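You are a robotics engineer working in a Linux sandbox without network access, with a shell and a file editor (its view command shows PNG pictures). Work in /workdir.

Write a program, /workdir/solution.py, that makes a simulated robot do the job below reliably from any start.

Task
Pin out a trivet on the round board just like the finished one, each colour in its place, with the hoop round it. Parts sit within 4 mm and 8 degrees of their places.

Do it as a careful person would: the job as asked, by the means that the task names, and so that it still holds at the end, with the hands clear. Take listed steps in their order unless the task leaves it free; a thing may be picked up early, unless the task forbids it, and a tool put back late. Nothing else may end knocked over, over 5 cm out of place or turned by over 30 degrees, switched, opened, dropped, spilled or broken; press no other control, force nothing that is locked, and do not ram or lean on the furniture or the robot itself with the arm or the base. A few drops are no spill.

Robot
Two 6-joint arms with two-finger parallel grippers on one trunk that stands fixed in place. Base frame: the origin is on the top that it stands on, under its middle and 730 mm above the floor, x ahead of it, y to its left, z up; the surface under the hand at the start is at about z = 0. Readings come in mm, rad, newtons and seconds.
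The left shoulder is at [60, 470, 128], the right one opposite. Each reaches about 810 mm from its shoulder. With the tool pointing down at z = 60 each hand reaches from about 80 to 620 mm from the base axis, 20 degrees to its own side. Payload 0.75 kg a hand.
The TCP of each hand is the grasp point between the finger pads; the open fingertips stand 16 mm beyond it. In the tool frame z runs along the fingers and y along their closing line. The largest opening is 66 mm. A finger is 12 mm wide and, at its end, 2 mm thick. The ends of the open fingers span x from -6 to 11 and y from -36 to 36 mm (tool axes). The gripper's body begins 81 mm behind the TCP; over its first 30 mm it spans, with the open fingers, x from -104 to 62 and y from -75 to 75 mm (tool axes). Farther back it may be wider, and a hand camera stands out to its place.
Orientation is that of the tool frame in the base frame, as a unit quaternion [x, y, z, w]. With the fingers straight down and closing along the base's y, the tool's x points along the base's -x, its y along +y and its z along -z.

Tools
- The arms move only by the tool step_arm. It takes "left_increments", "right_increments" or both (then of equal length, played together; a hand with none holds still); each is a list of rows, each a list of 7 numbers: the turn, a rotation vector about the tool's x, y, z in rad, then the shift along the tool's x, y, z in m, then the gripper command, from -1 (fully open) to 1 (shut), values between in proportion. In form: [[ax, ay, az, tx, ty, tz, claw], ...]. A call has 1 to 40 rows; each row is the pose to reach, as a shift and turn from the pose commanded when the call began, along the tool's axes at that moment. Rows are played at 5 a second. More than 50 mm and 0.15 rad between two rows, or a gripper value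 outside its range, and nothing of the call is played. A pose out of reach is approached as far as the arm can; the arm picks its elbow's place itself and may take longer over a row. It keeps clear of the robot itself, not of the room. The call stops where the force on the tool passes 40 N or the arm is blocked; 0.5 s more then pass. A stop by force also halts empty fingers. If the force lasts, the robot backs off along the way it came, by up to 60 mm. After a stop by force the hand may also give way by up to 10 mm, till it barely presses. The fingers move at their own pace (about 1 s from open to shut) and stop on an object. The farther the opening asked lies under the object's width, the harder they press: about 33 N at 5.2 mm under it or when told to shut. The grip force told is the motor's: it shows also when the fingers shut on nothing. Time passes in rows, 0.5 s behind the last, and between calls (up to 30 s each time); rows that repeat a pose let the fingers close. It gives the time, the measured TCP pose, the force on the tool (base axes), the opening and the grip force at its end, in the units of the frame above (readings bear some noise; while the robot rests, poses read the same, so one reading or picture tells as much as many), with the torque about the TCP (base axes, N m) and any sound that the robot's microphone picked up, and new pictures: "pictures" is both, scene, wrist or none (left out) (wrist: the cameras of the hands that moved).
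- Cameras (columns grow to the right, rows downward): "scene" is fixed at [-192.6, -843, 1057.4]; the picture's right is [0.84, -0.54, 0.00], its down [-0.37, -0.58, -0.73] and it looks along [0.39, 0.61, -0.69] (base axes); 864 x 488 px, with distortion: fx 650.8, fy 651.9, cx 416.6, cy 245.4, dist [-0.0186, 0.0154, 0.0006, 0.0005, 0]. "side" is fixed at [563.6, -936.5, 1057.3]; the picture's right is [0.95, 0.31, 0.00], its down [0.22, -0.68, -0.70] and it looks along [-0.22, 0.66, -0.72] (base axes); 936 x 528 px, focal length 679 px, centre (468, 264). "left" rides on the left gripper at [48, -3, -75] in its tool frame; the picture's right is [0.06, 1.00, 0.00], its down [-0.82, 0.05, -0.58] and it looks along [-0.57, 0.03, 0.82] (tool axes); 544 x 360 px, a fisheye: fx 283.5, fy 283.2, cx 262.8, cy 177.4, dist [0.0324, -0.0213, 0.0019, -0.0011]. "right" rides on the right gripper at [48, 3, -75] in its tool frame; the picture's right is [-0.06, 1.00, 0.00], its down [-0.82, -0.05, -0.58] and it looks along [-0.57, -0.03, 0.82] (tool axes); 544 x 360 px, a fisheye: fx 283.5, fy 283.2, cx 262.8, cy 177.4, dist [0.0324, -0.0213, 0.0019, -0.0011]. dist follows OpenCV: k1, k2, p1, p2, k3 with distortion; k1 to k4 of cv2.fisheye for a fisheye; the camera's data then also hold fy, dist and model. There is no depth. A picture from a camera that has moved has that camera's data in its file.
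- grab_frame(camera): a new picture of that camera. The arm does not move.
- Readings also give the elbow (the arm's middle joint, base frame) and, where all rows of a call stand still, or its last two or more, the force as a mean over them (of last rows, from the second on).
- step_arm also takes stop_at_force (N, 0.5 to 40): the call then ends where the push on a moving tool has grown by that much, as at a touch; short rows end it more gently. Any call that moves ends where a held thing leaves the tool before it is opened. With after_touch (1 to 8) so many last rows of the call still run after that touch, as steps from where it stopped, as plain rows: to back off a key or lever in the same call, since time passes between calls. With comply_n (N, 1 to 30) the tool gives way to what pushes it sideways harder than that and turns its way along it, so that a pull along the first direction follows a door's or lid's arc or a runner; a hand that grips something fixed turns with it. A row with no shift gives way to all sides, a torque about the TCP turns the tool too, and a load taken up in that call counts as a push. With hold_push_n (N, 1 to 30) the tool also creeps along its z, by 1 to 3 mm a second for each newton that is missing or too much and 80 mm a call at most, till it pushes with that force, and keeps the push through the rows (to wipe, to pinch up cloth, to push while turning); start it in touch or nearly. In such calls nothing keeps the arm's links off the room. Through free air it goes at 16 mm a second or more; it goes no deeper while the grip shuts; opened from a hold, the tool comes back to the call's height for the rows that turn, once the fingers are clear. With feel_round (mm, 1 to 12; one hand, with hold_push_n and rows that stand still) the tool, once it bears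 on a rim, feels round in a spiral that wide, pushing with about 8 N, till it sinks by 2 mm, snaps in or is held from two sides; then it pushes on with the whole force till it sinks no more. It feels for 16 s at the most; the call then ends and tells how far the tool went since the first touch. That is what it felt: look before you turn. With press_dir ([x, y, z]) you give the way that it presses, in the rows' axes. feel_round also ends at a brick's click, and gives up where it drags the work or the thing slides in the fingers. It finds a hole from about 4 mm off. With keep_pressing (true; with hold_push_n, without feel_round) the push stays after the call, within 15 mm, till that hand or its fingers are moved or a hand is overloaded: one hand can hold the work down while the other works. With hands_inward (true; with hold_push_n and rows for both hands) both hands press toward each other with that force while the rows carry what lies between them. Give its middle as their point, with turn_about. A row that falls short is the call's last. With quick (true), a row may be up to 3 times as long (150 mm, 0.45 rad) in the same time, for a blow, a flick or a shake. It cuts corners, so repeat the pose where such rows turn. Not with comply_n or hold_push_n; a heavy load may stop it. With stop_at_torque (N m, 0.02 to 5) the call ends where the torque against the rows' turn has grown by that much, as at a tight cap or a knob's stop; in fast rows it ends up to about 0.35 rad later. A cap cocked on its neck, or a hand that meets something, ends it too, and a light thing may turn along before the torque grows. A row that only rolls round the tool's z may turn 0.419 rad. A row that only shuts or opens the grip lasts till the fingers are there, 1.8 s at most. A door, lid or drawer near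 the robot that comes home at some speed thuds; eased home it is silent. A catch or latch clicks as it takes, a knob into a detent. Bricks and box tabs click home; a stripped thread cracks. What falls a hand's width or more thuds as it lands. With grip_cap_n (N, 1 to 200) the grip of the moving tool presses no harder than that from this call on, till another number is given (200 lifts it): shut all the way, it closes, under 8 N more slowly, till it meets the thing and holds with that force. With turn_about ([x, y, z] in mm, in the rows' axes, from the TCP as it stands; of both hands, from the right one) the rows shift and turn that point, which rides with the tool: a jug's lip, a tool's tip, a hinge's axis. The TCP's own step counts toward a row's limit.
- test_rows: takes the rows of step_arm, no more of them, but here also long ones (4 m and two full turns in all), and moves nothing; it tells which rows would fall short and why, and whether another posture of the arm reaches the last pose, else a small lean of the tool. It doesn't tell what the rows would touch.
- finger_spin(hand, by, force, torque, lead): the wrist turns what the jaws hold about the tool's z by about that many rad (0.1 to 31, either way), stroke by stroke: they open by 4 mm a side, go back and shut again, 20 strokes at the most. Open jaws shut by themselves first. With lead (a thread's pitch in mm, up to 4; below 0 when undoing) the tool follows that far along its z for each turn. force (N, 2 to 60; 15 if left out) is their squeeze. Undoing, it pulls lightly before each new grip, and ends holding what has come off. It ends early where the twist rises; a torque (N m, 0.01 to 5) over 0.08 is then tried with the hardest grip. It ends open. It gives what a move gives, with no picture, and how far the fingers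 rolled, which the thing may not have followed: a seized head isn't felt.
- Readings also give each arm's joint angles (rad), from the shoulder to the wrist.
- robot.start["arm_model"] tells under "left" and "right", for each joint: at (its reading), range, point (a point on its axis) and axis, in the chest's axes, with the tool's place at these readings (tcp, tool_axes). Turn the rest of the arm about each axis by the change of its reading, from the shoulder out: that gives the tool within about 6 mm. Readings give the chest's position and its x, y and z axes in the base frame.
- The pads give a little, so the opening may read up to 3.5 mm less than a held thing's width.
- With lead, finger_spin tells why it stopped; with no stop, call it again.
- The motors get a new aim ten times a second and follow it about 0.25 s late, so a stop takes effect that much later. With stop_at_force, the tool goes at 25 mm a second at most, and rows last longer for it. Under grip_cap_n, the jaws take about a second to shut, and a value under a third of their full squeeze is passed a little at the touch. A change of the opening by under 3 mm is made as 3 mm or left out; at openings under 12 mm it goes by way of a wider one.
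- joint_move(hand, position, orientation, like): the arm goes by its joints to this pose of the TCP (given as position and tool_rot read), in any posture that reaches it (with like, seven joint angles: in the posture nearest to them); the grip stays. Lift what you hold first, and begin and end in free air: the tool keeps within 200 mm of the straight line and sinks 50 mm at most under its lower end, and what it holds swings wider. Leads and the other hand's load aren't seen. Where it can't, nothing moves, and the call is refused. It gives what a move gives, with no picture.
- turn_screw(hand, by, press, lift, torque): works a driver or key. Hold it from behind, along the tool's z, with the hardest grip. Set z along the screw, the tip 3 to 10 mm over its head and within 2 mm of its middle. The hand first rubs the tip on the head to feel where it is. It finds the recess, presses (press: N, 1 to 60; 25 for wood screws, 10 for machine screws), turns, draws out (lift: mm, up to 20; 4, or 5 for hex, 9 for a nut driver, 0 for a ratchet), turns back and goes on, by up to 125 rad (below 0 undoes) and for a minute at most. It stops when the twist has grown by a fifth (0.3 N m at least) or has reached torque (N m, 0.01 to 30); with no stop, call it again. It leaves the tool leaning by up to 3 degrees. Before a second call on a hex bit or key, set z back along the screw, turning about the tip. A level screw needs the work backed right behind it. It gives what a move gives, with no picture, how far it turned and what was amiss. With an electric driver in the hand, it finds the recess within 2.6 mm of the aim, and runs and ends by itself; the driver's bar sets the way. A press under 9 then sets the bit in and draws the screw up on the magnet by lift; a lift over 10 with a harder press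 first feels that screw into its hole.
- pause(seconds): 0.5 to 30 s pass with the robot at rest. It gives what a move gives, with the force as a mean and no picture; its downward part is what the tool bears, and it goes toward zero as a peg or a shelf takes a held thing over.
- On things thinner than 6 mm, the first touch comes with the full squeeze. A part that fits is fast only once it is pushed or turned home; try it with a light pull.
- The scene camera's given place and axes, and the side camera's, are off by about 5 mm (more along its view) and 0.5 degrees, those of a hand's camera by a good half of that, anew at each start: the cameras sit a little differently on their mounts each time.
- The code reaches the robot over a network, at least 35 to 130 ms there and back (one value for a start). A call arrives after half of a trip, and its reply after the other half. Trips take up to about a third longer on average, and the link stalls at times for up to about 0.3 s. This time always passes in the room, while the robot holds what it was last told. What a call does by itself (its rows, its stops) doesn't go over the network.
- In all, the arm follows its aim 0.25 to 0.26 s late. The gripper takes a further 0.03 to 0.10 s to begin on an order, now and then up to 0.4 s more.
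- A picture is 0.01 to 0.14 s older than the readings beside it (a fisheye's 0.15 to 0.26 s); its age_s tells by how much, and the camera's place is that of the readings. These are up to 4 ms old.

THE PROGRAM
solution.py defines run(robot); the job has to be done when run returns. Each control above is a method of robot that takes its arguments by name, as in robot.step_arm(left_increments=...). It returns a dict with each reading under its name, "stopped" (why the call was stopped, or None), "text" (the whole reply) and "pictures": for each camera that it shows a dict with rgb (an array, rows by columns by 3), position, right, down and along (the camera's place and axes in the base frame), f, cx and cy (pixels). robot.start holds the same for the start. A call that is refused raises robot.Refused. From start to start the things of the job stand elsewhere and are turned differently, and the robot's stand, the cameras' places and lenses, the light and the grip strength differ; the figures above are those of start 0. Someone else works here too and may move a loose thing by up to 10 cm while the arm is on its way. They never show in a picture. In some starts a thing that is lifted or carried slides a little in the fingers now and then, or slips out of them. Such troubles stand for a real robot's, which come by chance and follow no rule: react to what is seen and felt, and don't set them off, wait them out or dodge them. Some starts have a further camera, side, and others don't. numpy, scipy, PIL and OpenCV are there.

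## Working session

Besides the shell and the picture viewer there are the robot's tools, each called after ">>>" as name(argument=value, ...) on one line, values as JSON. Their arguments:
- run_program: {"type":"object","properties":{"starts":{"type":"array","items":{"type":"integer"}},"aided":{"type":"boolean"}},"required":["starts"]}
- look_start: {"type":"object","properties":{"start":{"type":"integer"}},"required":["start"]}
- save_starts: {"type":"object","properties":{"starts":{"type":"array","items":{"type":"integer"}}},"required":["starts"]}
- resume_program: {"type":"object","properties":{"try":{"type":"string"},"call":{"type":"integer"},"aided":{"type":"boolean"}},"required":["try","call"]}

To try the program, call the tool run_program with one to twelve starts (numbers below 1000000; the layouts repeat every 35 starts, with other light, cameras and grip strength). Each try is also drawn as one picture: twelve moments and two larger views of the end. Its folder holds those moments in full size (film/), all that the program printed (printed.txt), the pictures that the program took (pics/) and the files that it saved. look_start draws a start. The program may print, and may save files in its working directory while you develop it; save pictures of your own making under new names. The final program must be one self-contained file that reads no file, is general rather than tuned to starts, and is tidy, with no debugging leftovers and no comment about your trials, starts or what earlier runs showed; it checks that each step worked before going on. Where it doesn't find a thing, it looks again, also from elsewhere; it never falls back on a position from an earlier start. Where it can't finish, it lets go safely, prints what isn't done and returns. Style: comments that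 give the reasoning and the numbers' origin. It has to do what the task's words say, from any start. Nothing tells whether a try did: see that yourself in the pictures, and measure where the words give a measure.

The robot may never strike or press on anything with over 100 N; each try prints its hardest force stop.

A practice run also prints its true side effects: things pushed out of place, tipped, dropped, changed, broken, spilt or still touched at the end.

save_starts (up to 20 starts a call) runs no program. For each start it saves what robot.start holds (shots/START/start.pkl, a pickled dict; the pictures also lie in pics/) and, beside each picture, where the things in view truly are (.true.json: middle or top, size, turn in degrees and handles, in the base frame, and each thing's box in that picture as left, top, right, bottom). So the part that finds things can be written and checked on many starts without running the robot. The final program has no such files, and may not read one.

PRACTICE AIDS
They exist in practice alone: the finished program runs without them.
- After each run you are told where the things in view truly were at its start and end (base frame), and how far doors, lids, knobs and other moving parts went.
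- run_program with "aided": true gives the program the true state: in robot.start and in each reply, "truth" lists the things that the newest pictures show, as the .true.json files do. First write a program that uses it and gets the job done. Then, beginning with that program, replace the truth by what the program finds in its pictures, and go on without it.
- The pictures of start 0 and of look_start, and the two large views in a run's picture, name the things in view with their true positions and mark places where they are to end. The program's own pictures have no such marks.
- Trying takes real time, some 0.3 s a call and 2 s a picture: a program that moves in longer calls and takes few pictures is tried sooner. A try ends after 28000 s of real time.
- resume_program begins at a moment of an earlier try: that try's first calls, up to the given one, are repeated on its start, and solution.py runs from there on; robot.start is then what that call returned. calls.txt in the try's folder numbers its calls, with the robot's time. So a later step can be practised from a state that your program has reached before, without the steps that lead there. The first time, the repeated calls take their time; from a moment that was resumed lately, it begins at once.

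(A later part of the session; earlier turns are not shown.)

View /workdir/runs/028_start4036/film.png

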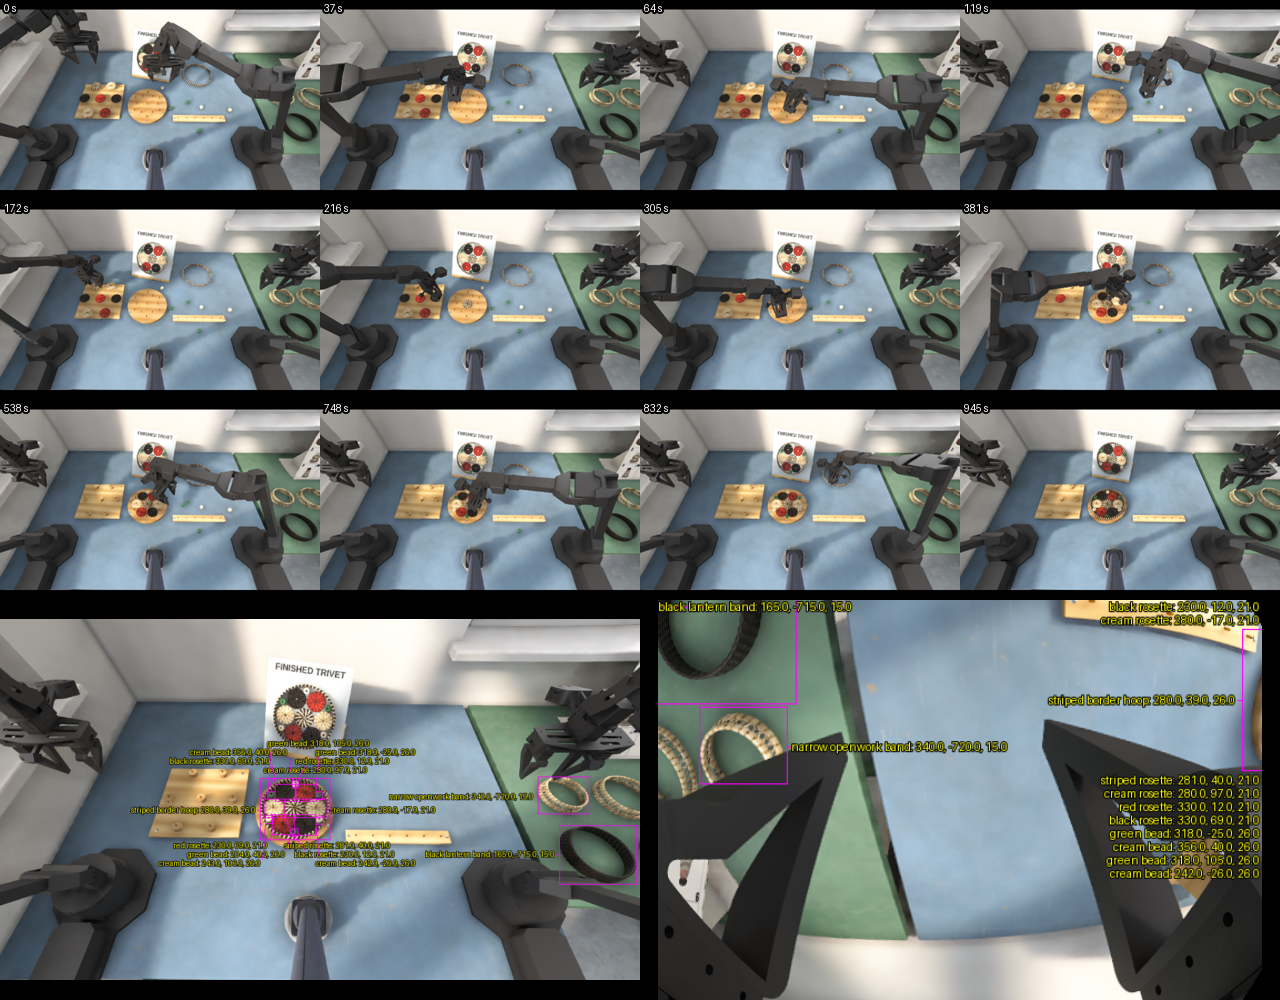

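```bash
cd /workdir; cmp solution.py runs/028_start4036/solution.py && echo same; cp solution.py bak/solution_c12.py; rm -rf bak/src_c12; cp -r src bak/src_c12; grep -n -E "^import|^from|open\(|truth|pickle|imwrite" solution.py; python -m pyflakes solution.py 2>&1 | head; grep -c "no longer" runs/028_*/printed.txt | tr '\n' ' '
```

```text
same
13:import collections
14:import itertools
16:import cv2
17:import numpy as np
python3.13: No module named pyflakes
runs/028_start3518/printed.txt:0 runs/028_start4025/printed.txt:2 runs/028_start4028/printed.txt:1 runs/028_start4030/printed.txt:0 runs/028_start4033/printed.txt:2 runs/028_start4036/printed.txt:1 runs/028_start4039/printed.txt:0 runs/028_start4042/printed.txt:1 runs/028_start4045/printed.txt:0 runs/028_start4048/printed.txt:0 runs/028_start4054/printed.txt:1 runs/028_start4057/printed.txt:0 
```

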